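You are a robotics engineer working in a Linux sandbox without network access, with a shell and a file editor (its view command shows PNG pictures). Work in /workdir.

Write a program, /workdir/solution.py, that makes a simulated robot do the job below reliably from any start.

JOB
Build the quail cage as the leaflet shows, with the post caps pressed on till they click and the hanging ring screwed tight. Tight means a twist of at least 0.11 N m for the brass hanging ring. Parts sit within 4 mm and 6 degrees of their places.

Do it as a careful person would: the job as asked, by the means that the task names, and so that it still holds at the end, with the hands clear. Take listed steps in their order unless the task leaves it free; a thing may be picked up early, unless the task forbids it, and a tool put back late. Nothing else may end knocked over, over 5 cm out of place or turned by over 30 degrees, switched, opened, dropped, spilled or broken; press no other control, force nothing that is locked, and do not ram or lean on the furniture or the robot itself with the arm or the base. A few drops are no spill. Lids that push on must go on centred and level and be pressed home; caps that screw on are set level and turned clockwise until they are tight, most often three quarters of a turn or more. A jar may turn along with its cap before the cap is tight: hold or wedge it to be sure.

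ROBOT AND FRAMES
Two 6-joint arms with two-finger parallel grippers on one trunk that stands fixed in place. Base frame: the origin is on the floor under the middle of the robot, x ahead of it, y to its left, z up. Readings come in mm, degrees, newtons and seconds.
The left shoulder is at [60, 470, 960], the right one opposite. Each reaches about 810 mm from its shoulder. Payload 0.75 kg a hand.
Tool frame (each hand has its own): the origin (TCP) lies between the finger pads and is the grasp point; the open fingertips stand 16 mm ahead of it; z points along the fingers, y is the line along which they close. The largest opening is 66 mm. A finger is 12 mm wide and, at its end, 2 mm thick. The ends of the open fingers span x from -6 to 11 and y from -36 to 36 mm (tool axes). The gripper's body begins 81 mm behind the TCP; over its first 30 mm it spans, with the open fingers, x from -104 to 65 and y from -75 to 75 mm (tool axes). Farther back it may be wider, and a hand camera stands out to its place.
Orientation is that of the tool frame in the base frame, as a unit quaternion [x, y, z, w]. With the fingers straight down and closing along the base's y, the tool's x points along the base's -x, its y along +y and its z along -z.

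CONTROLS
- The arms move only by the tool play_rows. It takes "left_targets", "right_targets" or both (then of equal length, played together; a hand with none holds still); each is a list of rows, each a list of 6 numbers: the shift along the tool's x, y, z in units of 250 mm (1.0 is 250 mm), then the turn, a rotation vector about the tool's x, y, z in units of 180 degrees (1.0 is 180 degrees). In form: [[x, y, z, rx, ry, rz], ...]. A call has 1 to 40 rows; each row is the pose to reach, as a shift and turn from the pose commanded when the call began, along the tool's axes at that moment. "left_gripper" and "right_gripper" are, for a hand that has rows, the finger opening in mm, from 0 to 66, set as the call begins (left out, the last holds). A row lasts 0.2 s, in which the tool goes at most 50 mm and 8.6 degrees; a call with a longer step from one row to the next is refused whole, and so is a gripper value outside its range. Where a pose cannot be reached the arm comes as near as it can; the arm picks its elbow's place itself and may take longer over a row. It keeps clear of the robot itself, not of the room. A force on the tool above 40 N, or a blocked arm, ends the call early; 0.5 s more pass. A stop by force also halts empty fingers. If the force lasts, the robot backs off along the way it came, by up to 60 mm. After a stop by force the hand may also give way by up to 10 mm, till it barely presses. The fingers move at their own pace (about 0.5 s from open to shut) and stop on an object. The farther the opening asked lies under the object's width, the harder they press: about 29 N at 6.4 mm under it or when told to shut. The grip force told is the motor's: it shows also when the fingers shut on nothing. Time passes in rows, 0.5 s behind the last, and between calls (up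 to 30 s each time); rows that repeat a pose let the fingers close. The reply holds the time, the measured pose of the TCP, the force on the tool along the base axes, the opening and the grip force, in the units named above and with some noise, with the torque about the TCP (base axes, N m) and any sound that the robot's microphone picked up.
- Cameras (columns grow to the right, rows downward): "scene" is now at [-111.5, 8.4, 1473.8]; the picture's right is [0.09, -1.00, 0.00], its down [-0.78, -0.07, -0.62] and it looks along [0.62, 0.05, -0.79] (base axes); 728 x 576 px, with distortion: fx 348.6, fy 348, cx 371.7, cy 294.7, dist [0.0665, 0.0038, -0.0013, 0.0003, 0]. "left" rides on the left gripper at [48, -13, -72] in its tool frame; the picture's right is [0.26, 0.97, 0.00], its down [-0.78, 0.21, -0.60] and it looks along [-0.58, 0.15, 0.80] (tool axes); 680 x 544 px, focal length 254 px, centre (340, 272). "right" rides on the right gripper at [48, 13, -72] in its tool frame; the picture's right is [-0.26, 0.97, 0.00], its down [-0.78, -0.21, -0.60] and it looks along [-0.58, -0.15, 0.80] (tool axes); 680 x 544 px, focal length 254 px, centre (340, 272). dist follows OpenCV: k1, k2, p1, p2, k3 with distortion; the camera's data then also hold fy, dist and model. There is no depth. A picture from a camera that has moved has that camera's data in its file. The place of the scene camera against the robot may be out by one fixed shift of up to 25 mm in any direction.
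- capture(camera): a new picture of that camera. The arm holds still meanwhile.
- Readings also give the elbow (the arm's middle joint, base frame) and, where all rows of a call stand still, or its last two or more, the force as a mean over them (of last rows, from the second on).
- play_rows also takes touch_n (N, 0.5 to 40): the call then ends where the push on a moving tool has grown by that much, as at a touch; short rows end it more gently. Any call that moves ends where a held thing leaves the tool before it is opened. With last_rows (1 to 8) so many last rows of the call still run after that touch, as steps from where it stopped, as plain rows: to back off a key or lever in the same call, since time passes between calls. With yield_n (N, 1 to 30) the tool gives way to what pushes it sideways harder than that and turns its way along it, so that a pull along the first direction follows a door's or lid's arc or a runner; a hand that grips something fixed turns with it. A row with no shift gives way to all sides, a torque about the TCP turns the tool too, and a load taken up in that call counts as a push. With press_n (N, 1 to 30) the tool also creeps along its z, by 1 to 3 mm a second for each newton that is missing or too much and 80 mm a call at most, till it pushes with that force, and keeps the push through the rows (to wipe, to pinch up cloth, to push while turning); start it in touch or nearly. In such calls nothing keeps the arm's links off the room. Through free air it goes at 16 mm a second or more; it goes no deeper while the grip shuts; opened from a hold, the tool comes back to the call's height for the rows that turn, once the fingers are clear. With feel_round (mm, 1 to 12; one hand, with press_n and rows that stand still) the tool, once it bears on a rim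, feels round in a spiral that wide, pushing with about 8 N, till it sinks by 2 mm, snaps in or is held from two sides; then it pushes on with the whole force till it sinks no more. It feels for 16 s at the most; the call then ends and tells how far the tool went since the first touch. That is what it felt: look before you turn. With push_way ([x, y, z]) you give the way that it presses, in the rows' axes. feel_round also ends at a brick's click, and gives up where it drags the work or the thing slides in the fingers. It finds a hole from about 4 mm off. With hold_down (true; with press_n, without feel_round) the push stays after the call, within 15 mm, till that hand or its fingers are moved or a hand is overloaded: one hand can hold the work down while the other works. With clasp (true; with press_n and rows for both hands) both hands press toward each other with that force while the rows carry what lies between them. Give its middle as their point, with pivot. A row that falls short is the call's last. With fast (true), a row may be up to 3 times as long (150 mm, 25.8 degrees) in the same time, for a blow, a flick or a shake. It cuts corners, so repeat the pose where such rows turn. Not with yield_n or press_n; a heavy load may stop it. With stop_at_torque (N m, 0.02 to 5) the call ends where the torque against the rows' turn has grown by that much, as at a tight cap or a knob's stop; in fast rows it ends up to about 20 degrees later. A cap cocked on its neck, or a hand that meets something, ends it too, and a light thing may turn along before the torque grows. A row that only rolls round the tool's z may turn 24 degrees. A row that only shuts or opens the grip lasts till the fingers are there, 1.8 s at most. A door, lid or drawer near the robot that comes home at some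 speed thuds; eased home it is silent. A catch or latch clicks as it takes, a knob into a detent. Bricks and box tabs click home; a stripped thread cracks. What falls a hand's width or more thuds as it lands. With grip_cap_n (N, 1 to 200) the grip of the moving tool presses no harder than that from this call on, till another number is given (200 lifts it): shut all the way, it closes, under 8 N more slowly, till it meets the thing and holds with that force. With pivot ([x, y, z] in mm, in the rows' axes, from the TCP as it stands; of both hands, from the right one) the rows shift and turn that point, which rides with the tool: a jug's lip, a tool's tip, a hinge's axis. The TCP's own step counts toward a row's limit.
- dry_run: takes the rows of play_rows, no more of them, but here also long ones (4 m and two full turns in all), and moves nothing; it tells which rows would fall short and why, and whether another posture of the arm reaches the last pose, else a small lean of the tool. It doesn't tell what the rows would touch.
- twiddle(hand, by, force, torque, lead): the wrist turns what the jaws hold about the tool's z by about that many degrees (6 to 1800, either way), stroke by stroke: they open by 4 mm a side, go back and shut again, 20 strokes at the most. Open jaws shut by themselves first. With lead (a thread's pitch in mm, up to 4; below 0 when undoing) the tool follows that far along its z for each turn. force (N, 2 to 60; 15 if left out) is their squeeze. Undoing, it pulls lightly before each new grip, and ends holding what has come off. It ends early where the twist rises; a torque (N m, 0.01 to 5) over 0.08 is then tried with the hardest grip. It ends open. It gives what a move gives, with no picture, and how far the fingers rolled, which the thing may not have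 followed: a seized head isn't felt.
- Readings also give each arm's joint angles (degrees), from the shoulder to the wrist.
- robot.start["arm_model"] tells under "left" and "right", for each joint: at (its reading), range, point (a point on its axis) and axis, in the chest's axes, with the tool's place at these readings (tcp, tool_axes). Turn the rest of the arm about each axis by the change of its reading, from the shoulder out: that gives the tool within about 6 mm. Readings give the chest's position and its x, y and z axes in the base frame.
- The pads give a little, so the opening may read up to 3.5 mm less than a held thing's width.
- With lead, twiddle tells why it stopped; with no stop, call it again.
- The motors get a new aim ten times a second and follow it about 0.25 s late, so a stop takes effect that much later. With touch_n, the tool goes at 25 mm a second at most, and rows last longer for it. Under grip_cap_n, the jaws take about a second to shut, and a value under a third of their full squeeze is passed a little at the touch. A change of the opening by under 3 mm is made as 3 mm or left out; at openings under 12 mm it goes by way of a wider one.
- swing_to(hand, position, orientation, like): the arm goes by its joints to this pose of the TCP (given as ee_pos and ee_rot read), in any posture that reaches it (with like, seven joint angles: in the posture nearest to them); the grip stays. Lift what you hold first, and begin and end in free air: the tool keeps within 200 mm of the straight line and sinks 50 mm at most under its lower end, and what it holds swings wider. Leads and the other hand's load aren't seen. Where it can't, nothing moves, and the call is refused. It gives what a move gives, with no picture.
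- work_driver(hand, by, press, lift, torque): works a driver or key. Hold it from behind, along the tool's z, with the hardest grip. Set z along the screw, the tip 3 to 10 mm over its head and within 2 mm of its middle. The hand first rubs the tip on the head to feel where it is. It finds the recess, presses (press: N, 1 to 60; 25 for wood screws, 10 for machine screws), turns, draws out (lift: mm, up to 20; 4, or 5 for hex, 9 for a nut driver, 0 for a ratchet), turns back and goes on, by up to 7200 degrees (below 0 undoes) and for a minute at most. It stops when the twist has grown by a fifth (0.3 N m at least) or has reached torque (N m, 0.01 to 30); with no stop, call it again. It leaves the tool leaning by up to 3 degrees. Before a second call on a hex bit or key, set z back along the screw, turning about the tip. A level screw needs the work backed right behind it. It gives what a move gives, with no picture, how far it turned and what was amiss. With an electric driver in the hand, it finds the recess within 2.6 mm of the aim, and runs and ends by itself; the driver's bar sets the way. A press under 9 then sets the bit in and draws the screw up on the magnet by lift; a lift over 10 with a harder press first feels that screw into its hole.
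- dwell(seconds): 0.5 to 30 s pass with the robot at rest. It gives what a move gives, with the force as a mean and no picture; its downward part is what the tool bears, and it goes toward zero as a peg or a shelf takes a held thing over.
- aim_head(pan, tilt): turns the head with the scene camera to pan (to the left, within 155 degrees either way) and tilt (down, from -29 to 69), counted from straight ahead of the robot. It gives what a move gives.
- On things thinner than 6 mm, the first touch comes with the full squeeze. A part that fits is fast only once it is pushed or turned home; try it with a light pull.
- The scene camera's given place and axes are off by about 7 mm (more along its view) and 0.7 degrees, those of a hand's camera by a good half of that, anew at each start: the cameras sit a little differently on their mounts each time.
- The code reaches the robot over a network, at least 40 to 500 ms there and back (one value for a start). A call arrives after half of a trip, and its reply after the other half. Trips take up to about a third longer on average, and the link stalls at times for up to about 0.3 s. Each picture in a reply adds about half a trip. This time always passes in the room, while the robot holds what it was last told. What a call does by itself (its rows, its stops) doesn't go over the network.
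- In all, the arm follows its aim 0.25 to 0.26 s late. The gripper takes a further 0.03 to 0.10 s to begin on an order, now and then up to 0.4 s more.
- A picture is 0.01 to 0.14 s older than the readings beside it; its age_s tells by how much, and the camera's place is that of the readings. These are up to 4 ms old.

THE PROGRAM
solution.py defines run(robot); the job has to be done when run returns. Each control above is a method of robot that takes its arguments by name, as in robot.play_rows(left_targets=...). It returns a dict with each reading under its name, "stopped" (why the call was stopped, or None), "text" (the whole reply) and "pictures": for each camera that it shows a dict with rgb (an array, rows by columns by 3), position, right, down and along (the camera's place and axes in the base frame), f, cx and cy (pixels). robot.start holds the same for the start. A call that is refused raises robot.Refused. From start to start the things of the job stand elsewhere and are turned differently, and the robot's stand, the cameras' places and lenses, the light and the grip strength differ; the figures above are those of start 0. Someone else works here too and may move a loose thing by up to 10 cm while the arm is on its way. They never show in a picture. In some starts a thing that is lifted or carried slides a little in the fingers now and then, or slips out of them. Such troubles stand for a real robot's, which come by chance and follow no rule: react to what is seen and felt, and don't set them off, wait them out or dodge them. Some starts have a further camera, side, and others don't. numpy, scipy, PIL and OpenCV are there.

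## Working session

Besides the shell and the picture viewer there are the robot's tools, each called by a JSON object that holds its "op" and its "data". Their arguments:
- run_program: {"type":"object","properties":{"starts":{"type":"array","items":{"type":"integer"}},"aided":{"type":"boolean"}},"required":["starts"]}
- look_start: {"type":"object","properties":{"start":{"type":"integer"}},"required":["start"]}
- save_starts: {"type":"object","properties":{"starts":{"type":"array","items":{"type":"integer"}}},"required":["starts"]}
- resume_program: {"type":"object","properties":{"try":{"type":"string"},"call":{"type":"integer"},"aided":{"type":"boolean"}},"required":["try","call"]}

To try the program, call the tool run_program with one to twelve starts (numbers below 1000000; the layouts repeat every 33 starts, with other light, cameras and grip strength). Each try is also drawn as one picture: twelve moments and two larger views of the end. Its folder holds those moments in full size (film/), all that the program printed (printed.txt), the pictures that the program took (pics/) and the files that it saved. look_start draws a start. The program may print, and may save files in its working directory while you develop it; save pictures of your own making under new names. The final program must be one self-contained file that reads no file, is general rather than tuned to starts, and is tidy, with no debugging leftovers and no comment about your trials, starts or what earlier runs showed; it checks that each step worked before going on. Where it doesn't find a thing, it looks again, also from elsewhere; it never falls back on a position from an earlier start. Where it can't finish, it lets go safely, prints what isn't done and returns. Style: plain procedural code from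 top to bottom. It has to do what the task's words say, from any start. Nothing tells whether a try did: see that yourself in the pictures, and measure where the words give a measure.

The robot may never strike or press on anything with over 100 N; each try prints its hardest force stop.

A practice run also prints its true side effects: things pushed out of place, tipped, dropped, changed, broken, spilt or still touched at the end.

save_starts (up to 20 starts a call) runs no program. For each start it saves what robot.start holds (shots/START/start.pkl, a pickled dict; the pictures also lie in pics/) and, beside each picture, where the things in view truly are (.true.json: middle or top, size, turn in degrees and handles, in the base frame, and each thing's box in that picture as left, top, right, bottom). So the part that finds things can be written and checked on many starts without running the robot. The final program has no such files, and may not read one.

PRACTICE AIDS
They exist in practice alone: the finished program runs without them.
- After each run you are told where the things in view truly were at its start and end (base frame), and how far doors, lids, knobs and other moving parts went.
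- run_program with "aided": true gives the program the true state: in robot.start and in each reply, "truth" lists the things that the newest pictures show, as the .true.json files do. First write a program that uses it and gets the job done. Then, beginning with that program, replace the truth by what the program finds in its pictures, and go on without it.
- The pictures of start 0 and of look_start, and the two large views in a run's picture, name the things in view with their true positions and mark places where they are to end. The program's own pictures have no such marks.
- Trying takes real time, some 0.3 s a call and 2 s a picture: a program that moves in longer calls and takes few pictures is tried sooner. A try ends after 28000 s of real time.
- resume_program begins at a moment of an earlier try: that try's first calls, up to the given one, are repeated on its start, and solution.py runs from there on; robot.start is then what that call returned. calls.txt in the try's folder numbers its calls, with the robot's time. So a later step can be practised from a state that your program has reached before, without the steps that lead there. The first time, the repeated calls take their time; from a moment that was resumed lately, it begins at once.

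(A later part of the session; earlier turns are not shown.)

{"op": "run_program", "data": {"starts": [100,106,118,119,125,109,114,107,123,104,111,130], "aided": true}}

```text
start 100: the program ran to its end; ended at 2099 s after 1109 calls; force stops 0; side effects: none; picture: runs/026_start100/film.png
truly, at the start (base frame, mm): cage floor middle [585.0, -26.0, 748.0], turned 90.0 degrees; yellow seed cup middle [334.0, 18.0, 749.0], turned -21.0 degrees; blue grit cup middle [431.0, 8.0, 749.0], turned 43.0 degrees; white sand dish middle [326.0, -189.0, 749.0], turned -24.0 degrees; grooved corner post middle [445.0, -240.0, 828.0], turned -90.0 degrees; grooved corner post middle [510.0, -240.0, 828.0], turned -90.0 degrees; grooved corner post middle [575.0, -240.0, 828.0], turned -90.0 degrees; grooved corner post middle [640.0, -240.0, 828.0], turned -90.0 degrees; red feeding gate middle [410.0, 200.0, 762.0], turned -90.0 degrees; teal cage door middle [470.0, 200.0, 785.0], turned -90.0 degrees; barred wall panel middle [530.0, 200.0, 808.0], turned -90.0 degrees; barred wall panel middle [590.0, 200.0, 808.0], turned -90.0 degrees; barred wall panel middle [650.0, 200.0, 808.0], turned -90.0 degrees; domed cage roof middle [550.0, -472.0, 775.0], turned 76.0 degrees; brass post cap middle [413.0, -160.0, 744.0], turned 33.0 degrees; brass post cap middle [371.0, -373.0, 744.0], turned -67.0 degrees
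truly, at the end (base frame, mm): cage floor middle [378.0, 1.0, 748.0], turned 180.0 degrees; blue grit cup middle [341.0, 41.0, 765.0], turned 121.0 degrees; white sand dish middle [377.0, -34.0, 765.0], turned -13.0 degrees; grooved corner post middle [293.0, 87.0, 839.0], turned 0.0 degrees; grooved corner post middle [462.0, -84.0, 839.0], turned -89.0 degrees; grooved corner post middle [292.0, -83.0, 839.0], turned -90.0 degrees; barred wall panel middle [377.0, -83.0, 832.0], turned 0.0 degrees; barred wall panel middle [292.0, 3.0, 832.0], turned -90.0 degrees; domed cage roof middle [377.0, 2.0, 945.0], turned 180.0 degrees; brass post cap middle [463.0, 87.0, 929.0], turned 135.0 degrees; brass post cap middle [293.0, 87.0, 929.0], turned -149.0 degrees; brass post cap middle [292.0, -83.0, 929.0], turned -61.0 degrees; brass post cap middle [462.0, -84.0, 929.0], turned -89.0 degrees; brass hanging ring middle [377.0, 2.0, 1000.0], turned 14.0 degrees
[261] Trying again: the floor does not come to the building place
[1109] FINISHED

start 106: the program ran to its end; ended at 1623 s after 927 calls; force stops 5, the hardest at 50 N; side effects: none; picture: runs/026_start106/film.png
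truly, at the start (base frame, mm): cage floor middle [613.0, 96.0, 748.0], turned 109.0 degrees; yellow seed cup middle [355.0, 68.0, 749.0], turned 24.0 degrees; blue grit cup middle [377.0, 490.0, 749.0], turned 118.0 degrees; white sand dish middle [348.0, -128.0, 749.0], turned -36.0 degrees; grooved corner post middle [445.0, -90.0, 828.0], turned -90.0 degrees; grooved corner post middle [510.0, -90.0, 828.0], turned -90.0 degrees; grooved corner post middle [575.0, -90.0, 828.0], turned -90.0 degrees; grooved corner post middle [640.0, -90.0, 828.0], turned -90.0 degrees; red feeding gate middle [410.0, 350.0, 762.0], turned -90.0 degrees; teal cage door middle [470.0, 350.0, 785.0], turned -90.0 degrees; barred wall panel middle [530.0, 350.0, 808.0], turned -90.0 degrees; barred wall panel middle [590.0, 350.0, 808.0], turned -90.0 degrees; barred wall panel middle [650.0, 350.0, 808.0], turned -90.0 degrees; domed cage roof middle [715.0, -297.0, 775.0], turned 107.0 degrees; brass post cap middle [408.0, 143.0, 744.0], turned -9.0 degrees; brass post cap middle [556.0, -219.0, 744.0], turned -58.0 degrees
truly, at the end (base frame, mm): cage floor middle [396.0, 97.0, 748.0], turned 88.0 degrees; yellow seed cup middle [435.0, 60.0, 765.0], turned 35.0 degrees; blue grit cup middle [438.0, 133.0, 765.0], turned 78.0 degrees; white sand dish middle [363.0, 97.0, 765.0], turned 51.0 degrees; grooved corner post middle [484.0, 187.0, 839.0], turned -92.0 degrees; grooved corner post middle [314.0, 192.0, 839.0], turned -2.0 degrees; grooved corner post middle [480.0, 2.0, 840.0], turned -2.0 degrees; grooved corner post middle [308.0, 9.0, 839.0], turned -92.0 degrees; red feeding gate middle [484.0, 92.0, 790.0], turned -93.0 degrees; teal cage door middle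 [540.0, 92.0, 752.0], turned -91.0 degrees; barred wall panel middle [394.0, 6.0, 833.0], turned 178.0 degrees; barred wall panel middle [311.0, 99.0, 832.0], turned -92.0 degrees; barred wall panel middle [399.0, 189.0, 833.0], turned -2.0 degrees; domed cage roof middle [715.0, -297.0, 775.0], turned 107.0 degrees; brass post cap middle [428.0, 585.0, 744.0], turned -136.0 degrees; brass post cap middle [556.0, -219.0, 744.0], turned -58.0 degrees
[172] Trying again: the left arm was stopped: stopped in row 7 (left hand): the held thing left the tool; the commanded pose is now the measured one
[508] Trying again: the wall 0 is not in both grooves
[636] Trying again: the left arm was stopped: stopped in row 7 (left hand): the force on the tool passed its limit at 47 N (the readings are from after the stop); the commanded pose is now the measured one
[652] Trying again: the left arm was stopped: stopped in row 7 (left hand): the force on the tool passed its limit at 47 N (the readings are from after the stop); the commanded pose is now the measured one
[724] Trying again: the left arm is held up
[725] Trying again: the wall 2 has slipped out
[738] Trying again: the left arm was stopped: stopped in row 7 (left hand): the force on the tool passed its limit at 48 N (the readings are from after the stop); the commanded pose is now the measured one
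[754] Trying again: the left arm was stopped: stopped in row 8 (left hand): the force on the tool passed its limit at 44 N (the readings are from after the stop); the commanded pose is now the measured one
[769] Trying again: the left arm was stopped: stopped in row 8 (left hand): the force on the tool passed its limit at 50 N (the readings are from after the stop); the commanded pose is now the measured one
[924] Trying again: no grasp brings the door to its place
[924] Trying again: no grasp brings the door to its place
[924] Trying again: no grasp brings the door to its place
[924] Trying again: no grasp brings the door to its place
[924] Trying again: no grasp brings the door to its place
[924] STOPPED AS no grasp brings the door to its place
[927] FINISHED

start 118: the program ran to its end; ended at 1883 s after 974 calls; force stops 0; side effects: none; picture: runs/026_start118/film.png
truly, at the start (base frame, mm): cage floor middle [535.0, 48.0, 748.0], turned 36.0 degrees; yellow seed cup middle [309.0, 115.0, 749.0], turned -117.0 degrees; blue grit cup middle [280.0, 193.0, 749.0], turned -27.0 degrees; white sand dish middle [295.0, -44.0, 749.0], turned -38.0 degrees; grooved corner post middle [395.0, -140.0, 828.0], turned -90.0 degrees; grooved corner post middle [460.0, -140.0, 828.0], turned -90.0 degrees; grooved corner post middle [525.0, -140.0, 828.0], turned -90.0 degrees; grooved corner post middle [590.0, -140.0, 828.0], turned -90.0 degrees; red feeding gate middle [360.0, 300.0, 762.0], turned -90.0 degrees; teal cage door middle [420.0, 300.0, 785.0], turned -90.0 degrees; barred wall panel middle [480.0, 300.0, 808.0], turned -90.0 degrees; barred wall panel middle [540.0, 300.0, 808.0], turned -90.0 degrees; barred wall panel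 middle [600.0, 300.0, 808.0], turned -90.0 degrees; domed cage roof middle [575.0, -378.0, 775.0], turned 93.0 degrees; brass post cap middle [408.0, -269.0, 744.0], turned 9.0 degrees; brass post cap middle [277.0, -254.0, 744.0], turned 47.0 degrees
truly, at the end (base frame, mm): cage floor middle [344.0, 87.0, 748.0], turned 0.0 degrees; yellow seed cup middle [307.0, 48.0, 765.0], turned -113.0 degrees; white sand dish middle [344.0, 122.0, 765.0], turned 28.0 degrees; grooved corner post middle [259.0, 172.0, 839.0], turned 0.0 degrees; grooved corner post middle [259.0, 2.0, 839.0], turned -90.0 degrees; barred wall panel middle [259.0, 88.0, 832.0], turned -90.0 degrees; barred wall panel middle [344.0, 172.0, 832.0], turned 180.0 degrees; domed cage roof middle [345.0, 88.0, 945.0], turned -180.0 degrees; brass post cap middle [259.0, 2.0, 929.0], turned -150.0 degrees; brass post cap middle [429.0, 172.0, 929.0], turned 32.0 degrees; brass post cap middle [429.0, 2.0, 929.0], turned -90.0 degrees; brass post cap middle [259.0, 172.0, 929.0], turned -151.0 degrees; brass hanging ring middle [345.0, 88.0, 1000.0], turned 75.0 degrees
[63] Trying again: the yellow is not where it was
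[974] FINISHED

start 119: the program ran to its end; ended at 1745 s after 1056 calls; force stops 0; side effects: none; picture: runs/026_start119/film.png
truly, at the start (base frame, mm): cage floor middle [602.0, 113.0, 748.0], turned 179.0 degrees; yellow seed cup middle [360.0, 126.0, 749.0], turned -93.0 degrees; blue grit cup middle [321.0, 325.0, 749.0], turned -93.0 degrees; white sand dish middle [362.0, -37.0, 749.0], turned 77.0 degrees; grooved corner post middle [445.0, -40.0, 828.0], turned -90.0 degrees; grooved corner post middle [510.0, -40.0, 828.0], turned -90.0 degrees; grooved corner post middle [575.0, -40.0, 828.0], turned -90.0 degrees; grooved corner post middle [640.0, -40.0, 828.0], turned -90.0 degrees; red feeding gate middle [410.0, 400.0, 762.0], turned -90.0 degrees; teal cage door middle [470.0, 400.0, 785.0], turned -90.0 degrees; barred wall panel middle [530.0, 400.0, 808.0], turned -90.0 degrees; barred wall panel middle [590.0, 400.0, 808.0], turned -90.0 degrees; barred wall panel middle [650.0, 400.0, 808.0], turned -90.0 degrees; domed cage roof middle [623.0, -260.0, 775.0], turned 11.0 degrees; brass post cap middle [352.0, -390.0, 744.0], turned 83.0 degrees; brass post cap middle [397.0, 59.0, 744.0], turned -160.0 degrees
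truly, at the end (base frame, mm): cage floor middle [393.0, 109.0, 748.0], turned -179.0 degrees; blue grit cup middle [355.0, 150.0, 765.0], turned -108.0 degrees; white sand dish middle [393.0, 74.0, 765.0], turned 147.0 degrees; grooved corner post middle [306.0, 192.0, 838.0], turned -89.0 degrees; grooved corner post middle [310.0, 22.0, 838.0], turned -89.0 degrees; red feeding gate middle [391.0, 194.0, 786.0], turned -179.0 degrees; barred wall panel middle [308.0, 107.0, 832.0], turned -89.0 degrees; domed cage roof middle [394.0, 108.0, 945.0], turned 91.0 degrees; brass post cap middle [306.0, 192.0, 929.0], turned -120.0 degrees; brass post cap middle [476.0, 196.0, 929.0], turned 89.0 degrees; brass post cap middle [310.0, 22.0, 929.0], turned -75.0 degrees; brass post cap middle [480.0, 26.0, 929.0], turned -92.0 degrees; brass hanging ring middle [394.0, 108.0, 1000.0], turned -119.0 degrees
[118] Trying again: the dish is not where it was
[407] Trying again: the wall 0 is not in both grooves
[703] Trying again: the right arm was stopped: stopped in row 6 (right hand): the held thing left the tool; the commanded pose is now the measured one
[1056] FINISHED

start 125: the program ran to its end; ended at 1540 s after 952 calls; force stops 1, the hardest at 40 N; side effects: none; picture: runs/026_start125/film.png
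truly, at the start (base frame, mm): cage floor middle [537.0, 64.0, 748.0], turned -10.0 degrees; yellow seed cup middle [350.0, -9.0, 749.0], turned 80.0 degrees; blue grit cup middle [665.0, 231.0, 749.0], turned 126.0 degrees; white sand dish middle [310.0, 245.0, 749.0], turned -5.0 degrees; grooved corner post middle [395.0, -90.0, 828.0], turned -90.0 degrees; grooved corner post middle [460.0, -90.0, 828.0], turned -90.0 degrees; grooved corner post middle [525.0, -90.0, 828.0], turned -90.0 degrees; grooved corner post middle [590.0, -90.0, 828.0], turned -90.0 degrees; red feeding gate middle [360.0, 350.0, 762.0], turned -90.0 degrees; teal cage door middle [420.0, 350.0, 785.0], turned -90.0 degrees; barred wall panel middle [480.0, 350.0, 808.0], turned -90.0 degrees; barred wall panel middle [540.0, 350.0, 808.0], turned -90.0 degrees; barred wall panel middle [600.0, 350.0, 808.0], turned -90.0 degrees; domed cage roof middle [587.0, -317.0, 775.0], turned -127.0 degrees; brass post cap middle [352.0, 161.0, 744.0], turned -149.0 degrees; brass post cap middle [270.0, -204.0, 744.0], turned -122.0 degrees
truly, at the end (base frame, mm): cage floor middle [340.0, 92.0, 748.0], turned -1.0 degrees; yellow seed cup middle [302.0, 52.0, 765.0], turned 93.0 degrees; white sand dish middle [340.0, 126.0, 765.0], turned -18.0 degrees; grooved corner post middle [257.0, 179.0, 838.0], turned -1.0 degrees; grooved corner post middle [253.0, 9.0, 838.0], turned -92.0 degrees; barred wall panel middle [255.0, 94.0, 832.0], turned -91.0 degrees; barred wall panel middle [342.0, 177.0, 832.0], turned 179.0 degrees; domed cage roof middle [341.0, 93.0, 945.0], turned -1.0 degrees; brass post cap middle [427.0, 175.0, 929.0], turned 61.0 degrees; brass post cap middle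 [423.0, 5.0, 929.0], turned -90.0 degrees; brass post cap middle [257.0, 179.0, 929.0], turned -128.0 degrees; brass post cap middle [253.0, 9.0, 929.0], turned -77.0 degrees; brass hanging ring middle [341.0, 93.0, 1000.0], turned 62.0 degrees
[145] Trying again: the dish is not where it was
[175] Trying again: the blue is not where it was
[952] FINISHED

start 109: the program ran to its end; ended at 2344 s after 1165 calls; force stops 2, the hardest at 49 N; side effects: none; picture: runs/026_start109/film.png
truly, at the start (base frame, mm): cage floor middle [598.0, 154.0, 748.0], turned -21.0 degrees; yellow seed cup middle [371.0, 215.0, 749.0], turned 89.0 degrees; blue grit cup middle [369.0, 25.0, 749.0], turned 157.0 degrees; white sand dish middle [307.0, 119.0, 749.0], turned -29.0 degrees; grooved corner post middle [445.0, -40.0, 828.0], turned -90.0 degrees; grooved corner post middle [510.0, -40.0, 828.0], turned -90.0 degrees; grooved corner post middle [575.0, -40.0, 828.0], turned -90.0 degrees; grooved corner post middle [640.0, -40.0, 828.0], turned -90.0 degrees; red feeding gate middle [410.0, 400.0, 762.0], turned -90.0 degrees; teal cage door middle [470.0, 400.0, 785.0], turned -90.0 degrees; barred wall panel middle [530.0, 400.0, 808.0], turned -90.0 degrees; barred wall panel middle [590.0, 400.0, 808.0], turned -90.0 degrees; barred wall panel middle [650.0, 400.0, 808.0], turned -90.0 degrees; domed cage roof middle [714.0, -214.0, 775.0], turned -50.0 degrees; brass post cap middle [402.0, -117.0, 744.0], turned -69.0 degrees; brass post cap middle [456.0, -203.0, 744.0], turned -82.0 degrees
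truly, at the end (base frame, mm): cage floor middle [388.0, 109.0, 748.0], turned -1.0 degrees; yellow seed cup middle [351.0, 71.0, 765.0], turned 76.0 degrees; white sand dish middle [389.0, 143.0, 765.0], turned -31.0 degrees; grooved corner post middle [304.0, 196.0, 838.0], turned -1.0 degrees; grooved corner post middle [302.0, 26.0, 838.0], turned -90.0 degrees; barred wall panel middle [303.0, 111.0, 832.0], turned -91.0 degrees; barred wall panel middle [390.0, 195.0, 832.0], turned 179.0 degrees; domed cage roof middle [388.0, 110.0, 945.0], turned -1.0 degrees; brass post cap middle [302.0, 26.0, 929.0], turned -44.0 degrees; brass post cap middle [304.0, 196.0, 929.0], turned -137.0 degrees; brass post cap middle [474.0, 193.0, 929.0], turned 61.0 degrees; brass post cap middle [472.0, 23.0, 929.0], turned -93.0 degrees; brass hanging ring middle [388.0, 110.0, 1000.0], turned 76.0 degrees
[505] Trying again: the left arm was stopped: stopped in row 7 (left hand): the force on the tool passed its limit at 49 N (the readings are from after the stop); the commanded pose is now the measured one
[520] Trying again: the left arm was stopped: stopped in row 6 (left hand): the force on the tool passed its limit at 49 N (the readings are from after the stop); the commanded pose is now the measured one
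[1165] FINISHED

start 114: the program ran to its end; ended at 1924 s after 1009 calls; force stops 0; side effects: none; picture: runs/026_start114/film.png
truly, at the start (base frame, mm): cage floor middle [547.0, 87.0, 748.0], turned 141.0 degrees; yellow seed cup middle [307.0, 393.0, 749.0], turned 26.0 degrees; blue grit cup middle [507.0, 514.0, 749.0], turned -157.0 degrees; white sand dish middle [340.0, 152.0, 749.0], turned 7.0 degrees; grooved corner post middle [395.0, -90.0, 828.0], turned -90.0 degrees; grooved corner post middle [460.0, -90.0, 828.0], turned -90.0 degrees; grooved corner post middle [525.0, -90.0, 828.0], turned -90.0 degrees; grooved corner post middle [590.0, -90.0, 828.0], turned -90.0 degrees; red feeding gate middle [360.0, 350.0, 762.0], turned -90.0 degrees; teal cage door middle [420.0, 350.0, 785.0], turned -90.0 degrees; barred wall panel middle [480.0, 350.0, 808.0], turned -90.0 degrees; barred wall panel middle [540.0, 350.0, 808.0], turned -90.0 degrees; barred wall panel middle [600.0, 350.0, 808.0], turned -90.0 degrees; domed cage roof middle [542.0, -323.0, 775.0], turned 92.0 degrees; brass post cap middle [358.0, -299.0, 744.0], turned -122.0 degrees; brass post cap middle [651.0, -169.0, 744.0], turned -168.0 degrees
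truly, at the end (base frame, mm): cage floor middle [342.0, 92.0, 748.0], turned 180.0 degrees; blue grit cup middle [306.0, 133.0, 765.0], turned 128.0 degrees; white sand dish middle [342.0, 58.0, 765.0], turned -9.0 degrees; grooved corner post middle [258.0, 178.0, 839.0], turned 0.0 degrees; grooved corner post middle [256.0, 8.0, 839.0], turned -90.0 degrees; red feeding gate middle [342.0, 177.0, 786.0], turned 180.0 degrees; barred wall panel middle [257.0, 93.0, 832.0], turned -91.0 degrees; domed cage roof middle [342.0, 93.0, 945.0], turned 180.0 degrees; brass post cap middle [426.0, 7.0, 929.0], turned -79.0 degrees; brass post cap middle [256.0, 7.0, 929.0], turned 147.0 degrees; brass post cap middle [258.0, 178.0, 929.0], turned -135.0 degrees; brass post cap middle [428.0, 177.0, 929.0], turned 70.0 degrees; brass hanging ring middle [342.0, 93.0, 1000.0], turned -118.0 degrees
[145] Trying again: the blue is not where it was
[719] Trying again: the right arm does not reach far enough
[1009] FINISHED

start 107: the program ran to its end; ended at 1048 s after 623 calls; force stops 8, the hardest at 54 N; side effects: none; picture: runs/026_start107/film.png
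truly, at the start (base frame, mm): cage floor middle [587.0, 157.0, 748.0], turned 24.0 degrees; yellow seed cup middle [342.0, 380.0, 749.0], turned -122.0 degrees; blue grit cup middle [392.0, 176.0, 749.0], turned 151.0 degrees; white sand dish middle [385.0, 98.0, 749.0], turned 10.0 degrees; grooved corner post middle [445.0, -40.0, 828.0], turned -90.0 degrees; grooved corner post middle [510.0, -40.0, 828.0], turned -90.0 degrees; grooved corner post middle [575.0, -40.0, 828.0], turned -90.0 degrees; grooved corner post middle [640.0, -40.0, 828.0], turned -90.0 degrees; red feeding gate middle [410.0, 400.0, 762.0], turned -90.0 degrees; teal cage door middle [470.0, 400.0, 785.0], turned -90.0 degrees; barred wall panel middle [530.0, 400.0, 808.0], turned -90.0 degrees; barred wall panel middle [590.0, 400.0, 808.0], turned -90.0 degrees; barred wall panel middle [650.0, 400.0, 808.0], turned -90.0 degrees; domed cage roof middle [581.0, -268.0, 775.0], turned -136.0 degrees; brass post cap middle [324.0, -149.0, 744.0], turned -106.0 degrees; brass post cap middle [388.0, -114.0, 744.0], turned 17.0 degrees
truly, at the end (base frame, mm): cage floor middle [393.0, 110.0, 748.0], turned 0.0 degrees; yellow seed cup middle [358.0, 70.0, 765.0], turned -152.0 degrees; blue grit cup middle [430.0, 70.0, 765.0], turned 150.0 degrees; white sand dish middle [393.0, 145.0, 765.0], turned 18.0 degrees; grooved corner post middle [479.0, 195.0, 839.0], turned -90.0 degrees; grooved corner post middle [309.0, 195.0, 839.0], turned -90.0 degrees; grooved corner post middle [478.0, 25.0, 839.0], turned -90.0 degrees; grooved corner post middle [308.0, 25.0, 839.0], turned -91.0 degrees; red feeding gate middle [410.0, 400.0, 762.0], turned -90.0 degrees; teal cage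 door middle [470.0, 400.0, 785.0], turned -90.0 degrees; barred wall panel middle [308.0, 109.0, 832.0], turned -90.0 degrees; barred wall panel middle [394.0, 195.0, 832.0], turned -180.0 degrees; barred wall panel middle [650.0, 398.0, 809.0], turned -90.0 degrees; domed cage roof middle [581.0, -268.0, 775.0], turned -136.0 degrees; brass post cap middle [324.0, -149.0, 744.0], turned -106.0 degrees; brass post cap middle [575.0, 642.0, 744.0], turned 13.0 degrees
[449] Trying again: the left arm was stopped: stopped in row 7 (left hand): the force on the tool passed its limit at 48 N (the readings are from after the stop); the commanded pose is now the measured one
[464] Trying again: the left arm was stopped: stopped in row 7 (left hand): the force on the tool passed its limit at 54 N (the readings are from after the stop); the commanded pose is now the measured one
[533] Trying again: the left arm was stopped: stopped in row 8 (left hand): the force on the tool passed its limit at 47 N (the readings are from after the stop); the commanded pose is now the measured one
[550] Trying again: the left arm was stopped: stopped in row 8 (left hand): the force on the tool passed its limit at 45 N (the readings are from after the stop); the commanded pose is now the measured one
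[567] Trying again: the left arm was stopped: stopped in row 8 (left hand): the force on the tool passed its limit at 44 N (the readings are from after the stop); the commanded pose is now the measured one
[583] Trying again: the left arm was stopped: stopped in row 8 (left hand): the force on the tool passed its limit at 47 N (the readings are from after the stop); the commanded pose is now the measured one
[599] Trying again: the left arm was stopped: stopped in row 8 (left hand): the force on the tool passed its limit at 49 N (the readings are from after the stop); the commanded pose is now the measured one
[614] STOPPED AS the left arm was stopped: stopped in row 8 (left hand): the force on the tool passed its limit at 45 N (the readings are from after the stop); the commanded pose is now the measured one
[623] FINISHED

start 123: the program ran to its end; ended at 2093 s after 1058 calls; force stops 2, the hardest at 54 N; side effects: none; picture: runs/026_start123/film.png
truly, at the start (base frame, mm): cage floor middle [588.0, 107.0, 748.0], turned -77.0 degrees; yellow seed cup middle [401.0, 89.0, 749.0], turned 60.0 degrees; blue grit cup middle [322.0, 55.0, 749.0], turned -161.0 degrees; white sand dish middle [351.0, -136.0, 749.0], turned -41.0 degrees; grooved corner post middle [445.0, -90.0, 828.0], turned -90.0 degrees; grooved corner post middle [510.0, -90.0, 828.0], turned -90.0 degrees; grooved corner post middle [575.0, -90.0, 828.0], turned -90.0 degrees; grooved corner post middle [640.0, -90.0, 828.0], turned -90.0 degrees; red feeding gate middle [410.0, 350.0, 762.0], turned -90.0 degrees; teal cage door middle [470.0, 350.0, 785.0], turned -90.0 degrees; barred wall panel middle [530.0, 350.0, 808.0], turned -90.0 degrees; barred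 wall panel middle [590.0, 350.0, 808.0], turned -90.0 degrees; barred wall panel middle [650.0, 350.0, 808.0], turned -90.0 degrees; domed cage roof middle [691.0, -307.0, 775.0], turned -60.0 degrees; brass post cap middle [403.0, 218.0, 744.0], turned 148.0 degrees; brass post cap middle [353.0, -324.0, 744.0], turned -113.0 degrees
truly, at the end (base frame, mm): cage floor middle [392.0, 96.0, 748.0], turned -89.0 degrees; yellow seed cup middle [351.0, 131.0, 765.0], turned 60.0 degrees; blue grit cup middle [353.0, 59.0, 765.0], turned -146.0 degrees; grooved corner post middle [305.0, 181.0, 838.0], turned 1.0 degrees; grooved corner post middle [307.0, 11.0, 838.0], turned -89.0 degrees; red feeding gate middle [306.0, 96.0, 786.0], turned -89.0 degrees; teal cage door middle [306.0, 96.0, 855.0], turned -89.0 degrees; barred wall panel middle [391.0, 182.0, 832.0], turned -179.0 degrees; domed cage roof middle [392.0, 97.0, 945.0], turned 1.0 degrees; brass post cap middle [476.0, 183.0, 929.0], turned 104.0 degrees; brass post cap middle [478.0, 12.0, 929.0], turned -89.0 degrees; brass post cap middle [307.0, 11.0, 929.0], turned -1.0 degrees; brass post cap middle [305.0, 181.0, 929.0], turned -132.0 degrees; brass hanging ring middle [392.0, 97.0, 1000.0], turned 93.0 degrees
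[107] Trying again: the right arm was stopped: stopped in row 7 (right hand): the held thing left the tool; the commanded pose is now the measured one
[356] Trying again: the left arm was stopped: stopped in row 7 (left hand): the force on the tool passed its limit at 54 N (the readings are from after the stop); the commanded pose is now the measured one
[371] Trying again: the left arm was stopped: stopped in row 5 (left hand): the force on the tool passed its limit at 43 N (the readings are from after the stop); the commanded pose is now the measured one
[1058] FINISHED

start 104: the program ran to its end; ended at 1687 s after 912 calls; force stops 0; side effects: none; picture: runs/026_start104/film.png
truly, at the start (base frame, mm): cage floor middle [544.0, 98.0, 748.0], turned 60.0 degrees; yellow seed cup middle [331.0, -195.0, 749.0], turned -29.0 degrees; blue grit cup middle [292.0, 203.0, 749.0], turned 55.0 degrees; white sand dish middle [327.0, 43.0, 749.0], turned 130.0 degrees; grooved corner post middle [395.0, -90.0, 828.0], turned -90.0 degrees; grooved corner post middle [460.0, -90.0, 828.0], turned -90.0 degrees; grooved corner post middle [525.0, -90.0, 828.0], turned -90.0 degrees; grooved corner post middle [590.0, -90.0, 828.0], turned -90.0 degrees; red feeding gate middle [360.0, 350.0, 762.0], turned -90.0 degrees; teal cage door middle [420.0, 350.0, 785.0], turned -90.0 degrees; barred wall panel middle [480.0, 350.0, 808.0], turned -90.0 degrees; barred wall panel middle [540.0, 350.0, 808.0], turned -90.0 degrees; barred wall panel middle [600.0, 350.0, 808.0], turned -90.0 degrees; domed cage roof middle [547.0, -357.0, 775.0], turned 50.0 degrees; brass post cap middle [281.0, -31.0, 744.0], turned -73.0 degrees; brass post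 cap middle [360.0, -294.0, 744.0], turned -112.0 degrees
truly, at the end (base frame, mm): cage floor middle [342.0, 90.0, 748.0], turned 91.0 degrees; white sand dish middle [307.0, 89.0, 765.0], turned 132.0 degrees; grooved corner post middle [256.0, 174.0, 839.0], turned 1.0 degrees; grooved corner post middle [258.0, 4.0, 839.0], turned -89.0 degrees; barred wall panel middle [257.0, 89.0, 832.0], turned -89.0 degrees; barred wall panel middle [340.0, 175.0, 832.0], turned -179.0 degrees; domed cage roof middle [341.0, 90.0, 945.0], turned -179.0 degrees; brass post cap middle [426.0, 176.0, 929.0], turned 103.0 degrees; brass post cap middle [428.0, 6.0, 929.0], turned -76.0 degrees; brass post cap middle [258.0, 4.0, 929.0], turned -76.0 degrees; brass post cap middle [256.0, 174.0, 929.0], turned -132.0 degrees; brass hanging ring middle [341.0, 90.0, 1000.0], turned -119.0 degrees
[596] Trying again: the cap 2 is not where it was
[912] FINISHED

start 111: the program ran to its end; ended at 1621 s after 965 calls; force stops 0; side effects: none; picture: runs/026_start111/film.png
truly, at the start (base frame, mm): cage floor middle [538.0, 35.0, 748.0], turned 151.0 degrees; yellow seed cup middle [320.0, 139.0, 749.0], turned 180.0 degrees; blue grit cup middle [298.0, 55.0, 749.0], turned -133.0 degrees; white sand dish middle [282.0, -102.0, 749.0], turned -84.0 degrees; grooved corner post middle [395.0, -140.0, 828.0], turned -90.0 degrees; grooved corner post middle [460.0, -140.0, 828.0], turned -90.0 degrees; grooved corner post middle [525.0, -140.0, 828.0], turned -90.0 degrees; grooved corner post middle [590.0, -140.0, 828.0], turned -90.0 degrees; red feeding gate middle [360.0, 300.0, 762.0], turned -90.0 degrees; teal cage door middle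 [420.0, 300.0, 785.0], turned -90.0 degrees; barred wall panel middle [480.0, 300.0, 808.0], turned -90.0 degrees; barred wall panel middle [540.0, 300.0, 808.0], turned -90.0 degrees; barred wall panel middle [600.0, 300.0, 808.0], turned -90.0 degrees; domed cage roof middle [576.0, -324.0, 775.0], turned 83.0 degrees; brass post cap middle [356.0, -58.0, 744.0], turned 121.0 degrees; brass post cap middle [428.0, -326.0, 744.0], turned 48.0 degrees
truly, at the end (base frame, mm): cage floor middle [343.0, 94.0, 748.0], turned -179.0 degrees; blue grit cup middle [305.0, 133.0, 765.0], turned -116.0 degrees; white sand dish middle [344.0, 59.0, 765.0], turned -25.0 degrees; grooved corner post middle [257.0, 177.0, 839.0], turned 0.0 degrees; grooved corner post middle [260.0, 7.0, 839.0], turned -89.0 degrees; barred wall panel middle [258.0, 92.0, 832.0], turned -89.0 degrees; domed cage roof middle [344.0, 93.0, 945.0], turned -179.0 degrees; brass post cap middle [427.0, 180.0, 929.0], turned 118.0 degrees; brass post cap middle [257.0, 177.0, 929.0], turned -134.0 degrees; brass post cap middle [260.0, 7.0, 929.0], turned -120.0 degrees; brass post cap middle [430.0, 10.0, 929.0], turned -90.0 degrees; brass hanging ring middle [344.0, 93.0, 1000.0], turned 76.0 degrees
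[965] FINISHED

start 130: the program ran to its end; ended at 1594 s after 1014 calls; force stops 0; side effects: none; picture: runs/026_start130/film.png
truly, at the start (base frame, mm): cage floor middle [569.0, 63.0, 748.0], turned 1.0 degrees; yellow seed cup middle [407.0, 203.0, 749.0], turned 116.0 degrees; blue grit cup middle [315.0, 152.0, 749.0], turned -151.0 degrees; white sand dish middle [292.0, -24.0, 749.0], turned -163.0 degrees; grooved corner post middle [395.0, -90.0, 828.0], turned -90.0 degrees; grooved corner post middle [460.0, -90.0, 828.0], turned -90.0 degrees; grooved corner post middle [525.0, -90.0, 828.0], turned -90.0 degrees; grooved corner post middle [590.0, -90.0, 828.0], turned -90.0 degrees; red feeding gate middle [360.0, 350.0, 762.0], turned -90.0 degrees; teal cage door middle [420.0, 350.0, 785.0], turned -90.0 degrees; barred wall panel middle [480.0, 350.0, 808.0], turned -90.0 degrees; barred wall panel middle [540.0, 350.0, 808.0], turned -90.0 degrees; barred wall panel middle [600.0, 350.0, 808.0], turned -90.0 degrees; domed cage roof middle [495.0, -320.0, 775.0], turned -92.0 degrees; brass post cap middle [412.0, 92.0, 744.0], turned 44.0 degrees; brass post cap middle [308.0, -184.0, 744.0], turned 83.0 degrees
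truly, at the end (base frame, mm): cage floor middle [344.0, 98.0, 748.0], turned -1.0 degrees; yellow seed cup middle [307.0, 60.0, 765.0], turned 145.0 degrees; white sand dish middle [345.0, 132.0, 765.0], turned -100.0 degrees; grooved corner post middle [260.0, 185.0, 839.0], turned -1.0 degrees; grooved corner post middle [258.0, 15.0, 839.0], turned -91.0 degrees; barred wall panel middle [259.0, 101.0, 832.0], turned -91.0 degrees; barred wall panel middle [345.0, 184.0, 832.0], turned 179.0 degrees; domed cage roof middle [344.0, 99.0, 945.0], turned -1.0 degrees; brass post cap middle [431.0, 182.0, 929.0], turned 44.0 degrees; brass post cap middle [258.0, 15.0, 929.0], turned -78.0 degrees; brass post cap middle [260.0, 185.0, 929.0], turned -136.0 degrees; brass post cap middle [429.0, 12.0, 929.0], turned -90.0 degrees; brass hanging ring middle [344.0, 99.0, 1000.0], turned -105.0 degrees
[1014] FINISHED
```

```bash
cd /workdir; for r in 106 107 109 123 125; do echo == $r; grep -n "STOPPED play\|STOPPED swing" -B3 runs/026_start$r/log.txt | grep "plan\|STOPPED\|fingers" | cut -c1-150 | head -12; done; cat /tmp/t7.py
```

```text
== 106
179-[171 334s]   fingers 0 40.7 27.3
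180:[172 334s] STOPPED play_rows stopped in row 7 (left hand): the held thing left the tool; the commanded pose is now the measured one
459-[635 1094s]   fingers 0 3.7 27.1
460:[636 1094s] STOPPED play_rows stopped in row 7 (left hand): the force on the tool passed its limit at 47 N (the readings are from after the stop);
477-[651 1120s]   fingers 0 4.1 27.3
478:[652 1120s] STOPPED play_rows stopped in row 7 (left hand): the force on the tool passed its limit at 47 N (the readings are from after the stop);
531-[723 1252s]   fingers 0 6.7 27.4
533:[725 1254s] STOPPED play_rows stopped in row 5 (left hand): the held thing left the tool; the commanded pose is now the measured one
547-[737 1275s]   fingers 0 3.7 26.9
548:[738 1275s] STOPPED play_rows stopped in row 7 (left hand): the force on the tool passed its limit at 48 N (the readings are from after the stop);
563-[753 1302s]   fingers 0 4.4 27.4
564:[754 1302s] STOPPED play_rows stopped in row 8 (left hand): the force on the tool passed its limit at 44 N (the readings are from after the stop);
== 107
333-[448 749s]   fingers 0 4.8 31.8
334:[449 749s] STOPPED play_rows stopped in row 7 (left hand): the force on the tool passed its limit at 48 N (the readings are from after the stop); 
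351-[463 775s]   fingers 0 3.8 31.5
352:[464 775s] STOPPED play_rows stopped in row 7 (left hand): the force on the tool passed its limit at 54 N (the readings are from after the stop); 
403-[532 887s]   fingers 0 3.5 31.5
404:[533 887s] STOPPED play_rows stopped in row 8 (left hand): the force on the tool passed its limit at 47 N (the readings are from after the stop); 
419-[549 919s]   fingers 0 3.8 31.6
420:[550 919s] STOPPED play_rows stopped in row 8 (left hand): the force on the tool passed its limit at 45 N (the readings are from after the stop); 
435-[566 946s]   fingers 0 3.8 32.5
436:[567 946s] STOPPED play_rows stopped in row 8 (left hand): the force on the tool passed its limit at 44 N (the readings are from after the stop); 
451-[582 975s]   fingers 0 3.8 31.9
452:[583 975s] STOPPED play_rows stopped in row 8 (left hand): the force on the tool passed its limit at 47 N (the readings are from after the stop); 
== 109
392-[504 983s]   fingers 0 3.0 33.3
393:[505 983s] STOPPED play_rows stopped in row 7 (left hand): the force on the tool passed its limit at 49 N (the readings are from after the stop); 
410-[519 1011s]   fingers 0 3.3 32.5
411:[520 1011s] STOPPED play_rows stopped in row 6 (left hand): the force on the tool passed its limit at 49 N (the readings are from after the stop);
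859-[1148 2297s]   fingers 0 22.6 33.3
861:[1150 2299s] STOPPED play_rows stopped in row 39 (left hand): the torque grew by the amount asked; the commanded pose is now the measured one
867-[1156 2323s]   fingers 0 22.2 33.2
869:[1158 2325s] STOPPED play_rows stopped in row 3 (left hand): the torque grew by the amount asked; the commanded pose is now the measured one
== 123
109-[106 237s]   fingers 0 54.8 32.7
110:[107 237s] STOPPED play_rows stopped in row 7 (right hand): the held thing left the tool; the commanded pose is now the measured one
272-[355 677s]   fingers 0 4.1 33.6
273:[356 677s] STOPPED play_rows stopped in row 7 (left hand): the force on the tool passed its limit at 54 N (the readings are from after the stop); 
291-[370 706s]   fingers 0 3.5 32.3
292:[371 706s] STOPPED play_rows stopped in row 5 (left hand): the force on the tool passed its limit at 43 N (the readings are from after the stop); 
754-[1038 2043s]   fingers 0 22.7 32.7
756:[1040 2045s] STOPPED play_rows stopped in row 32 (left hand): the torque grew by the amount asked; the commanded pose is now the measured one
762-[1049 2070s]   fingers 0 22.7 32.5
764:[1051 2072s] STOPPED play_rows stopped in row 3 (left hand): the torque grew by the amount asked; the commanded pose is now the measured one
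== 125
567:[732 1138s] STOPPED play_rows stopped in row 5 (left hand): the held thing left the tool; the commanded pose is now the measured one
634:[836 1305s] STOPPED play_rows stopped in row 5 (left hand): the force on the tool passed its limit at 40 N (the readings are from after the stop);
701-[937 1503s]   fingers 0 22.7 33.5
703:[939 1504s] STOPPED play_rows stopped in row 38 (left hand): the torque grew by the amount asked; the commanded pose is now the measured one
709-[944 1524s]   fingers 0 22.3 33.2
711:[946 1526s] STOPPED play_rows stopped in row 3 (left hand): the torque grew by the amount asked; the commanded pose is now the measured one
exec(open('dev/off.py').read())
import sys
run,a,b=sys.argv[1],int(sys.argv[2]),int(sys.argv[3])
ls=[n for n in looks(run) if n<=a];load_state(run,ls[-1])
L=pickle.load(open(rundir(run)+'/log.pkl','rb'))
print(type(L),len(L))
D=L if isinstance(L,list) else L['drives']
for d in D:
    n,hand=d[0],d[1]
    if a<=n<=b:
        q,aim,want,F,T=d[3],d[4],d[8],d[9],d[10]
        note_joints(hand,q)
        M=where(hand);Mw=forward(hand,want) if np.ndim(want)==1 else want
        h=W.arm[hand].held
        print(n,hand[0],'tips',carry(M,TIPS[0]).round(1),'want',carry(Mw,TIPS[0]).round(1),'z',M[:3,2].round(3),'F',np.round(F,1),'q',q.round(1), where(h)[:3,3].round(1) if h else '')
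print(carry(where('roof'),[0,0,72]))
```

```bash
cd /workdir; sed -n 60,152p src/a_arm.py
```

```text
def lifted(M, height):
    return pose([0, 0, height]) @ M


def between(A, B, share):
    return pose(A[:3, 3] + share * (B - A)[:3, 3], turn(share * turn_of(B[:3, :3] @ A[:3, :3].T)) @ A[:3, :3])


def unit(v):
    return v / np.maximum(norm(v, axis=-1, keepdims=True), 1e-9)


def cross(a, b):
    return a[..., [1, 2, 0]] * b[..., [2, 0, 1]] - a[..., [2, 0, 1]] * b[..., [1, 2, 0]]


def pointing(yaw, tilt, roll=0.0):
    """Tool axes: fingers down, swung up by tilt towards the direction yaw, then rolled."""
    return turn([0, 0, yaw]) @ turn([0, 180 - tilt, 0]) @ turn([0, 0, roll])


# ---------------------------------------------------------------- the arms

HANDS = ("left", "right")
OTHER = {"left": "right", "right": "left"}
SENSE = {"left": -1, "right": 1}  # the arms are mirror images
SHOULDER = {"left": np.array([60.0, 470.0, 960.0]), "right": np.array([60.0, -470.0, 960.0])}
UPPER_ARM, FOREARM, WRIST = np.array([60.0, 0.0, 300.0]), 300.0, 199.8
JOINT_LOW = np.array([-120, -70, 24, -165, 12, -171.0])  # clear of the stops and the singular postures
JOINT_HIGH = np.array([120, 68.5, 165, 165, 120, 171.0])


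def base_of(hand, true):
    """The pose of an arm's shoulder: the true one, or the one that the robot reckons with."""
    return where(hand + " base") if true else pose(SHOULDER[hand])


def links(hand, q, true=True):
    """Tool pose, and a point on each joint's axis with the axis itself."""
    s, base = SENSE[hand], base_of(hand, true)
    shoulder, R = base[:3, 3], base[:3, :3] @ turn([0, 0, s * q[0]])
    side = R[:, 1]
    elbow = shoulder + R @ turn([0, q[1], 0]) @ UPPER_ARM
    R = R @ turn([0, q[1] + q[2] - 90, 0])
    wrist, along = elbow + FOREARM * R[:, 0], R[:, 0]
    R = R @ turn([s * q[3], 0, 0])
    hinge = R[:, 1]
    R = R @ turn([0, q[4] + 90, 0]) @ turn([0, 0, s * q[5]])
    return (pose(wrist + WRIST * R[:, 2], R), np.array([shoulder, shoulder, elbow, wrist, wrist, wrist]),
            np.array([s * base[:3, 2], side, side, s * along, hinge, s * R[:, 2]]))


def forward(hand, q, true=True):
    return links(hand, q, true)[0]


def backward(hand, M, true=True):
    """Joint angles for a tool pose, with the elbow up and the wrist bent forward; None beyond reach."""
    M = inv(base_of(hand, true)) @ M
    s, w = SENSE[hand], M[:3, 3] - WRIST * M[:3, 2]
    d, upper = norm(w), norm(UPPER_ARM)
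    if not 60 < d < upper + FOREARM - 0.1:
        return None
    azimuth, rise = np.degrees([np.arctan2(w[1], w[0]), np.arcsin(w[2] / d)])
    a = np.degrees(np.arccos((upper ** 2 + d * d - FOREARM ** 2) / (2 * upper * d)))
    b = np.degrees(np.arccos((FOREARM ** 2 + d * d - upper ** 2) / (2 * FOREARM * d)))
    lean = 90 - rise - a - np.degrees(np.arctan2(UPPER_ARM[0], UPPER_ARM[2]))
    R = (turn([0, 0, azimuth]) @ turn([0, b - rise, 0])).T @ M[:3, :3]
    roll, bend, spin = np.degrees([np.arctan2(R[1, 2], -R[2, 2]), np.arccos(np.clip(R[0, 2], -1, 1)),
                                   np.arctan2(R[0, 1], -R[0, 0])])
    return np.array([s * azimuth, lean, b - rise + 90 - lean, s * roll, bend, s * spin])


def weight_on(hand, q):
    """Torque of the arm's own weight about each joint, in N m."""
    tool, points, axes = links(hand, q, False)
    middles = np.array([0.3 * points[1] + 0.7 * points[2], 0.4 * points[2] + 0.6 * points[3],
                        carry(tool, [-8, 0, -105])])
    pulls = np.array([[1, 1, 1], [1, 1, 1], [0, 1, 1], [0, 0, 1], [0, 0, 1], [0, 0, 1]]) * [7.8, 7.3, 7.1]
    return (cross(pulls @ middles - pulls.sum(1)[:, None] * points, -UP) * axes).sum(1) / 1000


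def twists(points, axes):
    """Twists (speed at the origin, spin) of turns by one degree about the given axes, as columns."""
    return np.radians(np.hstack([cross(points, axes), axes])).T


def speeds(twist, point):
    """How a point moves under each column of twist."""
    return twist[:3] + cross(twist[3:].T, np.asarray(point, float)).T
```

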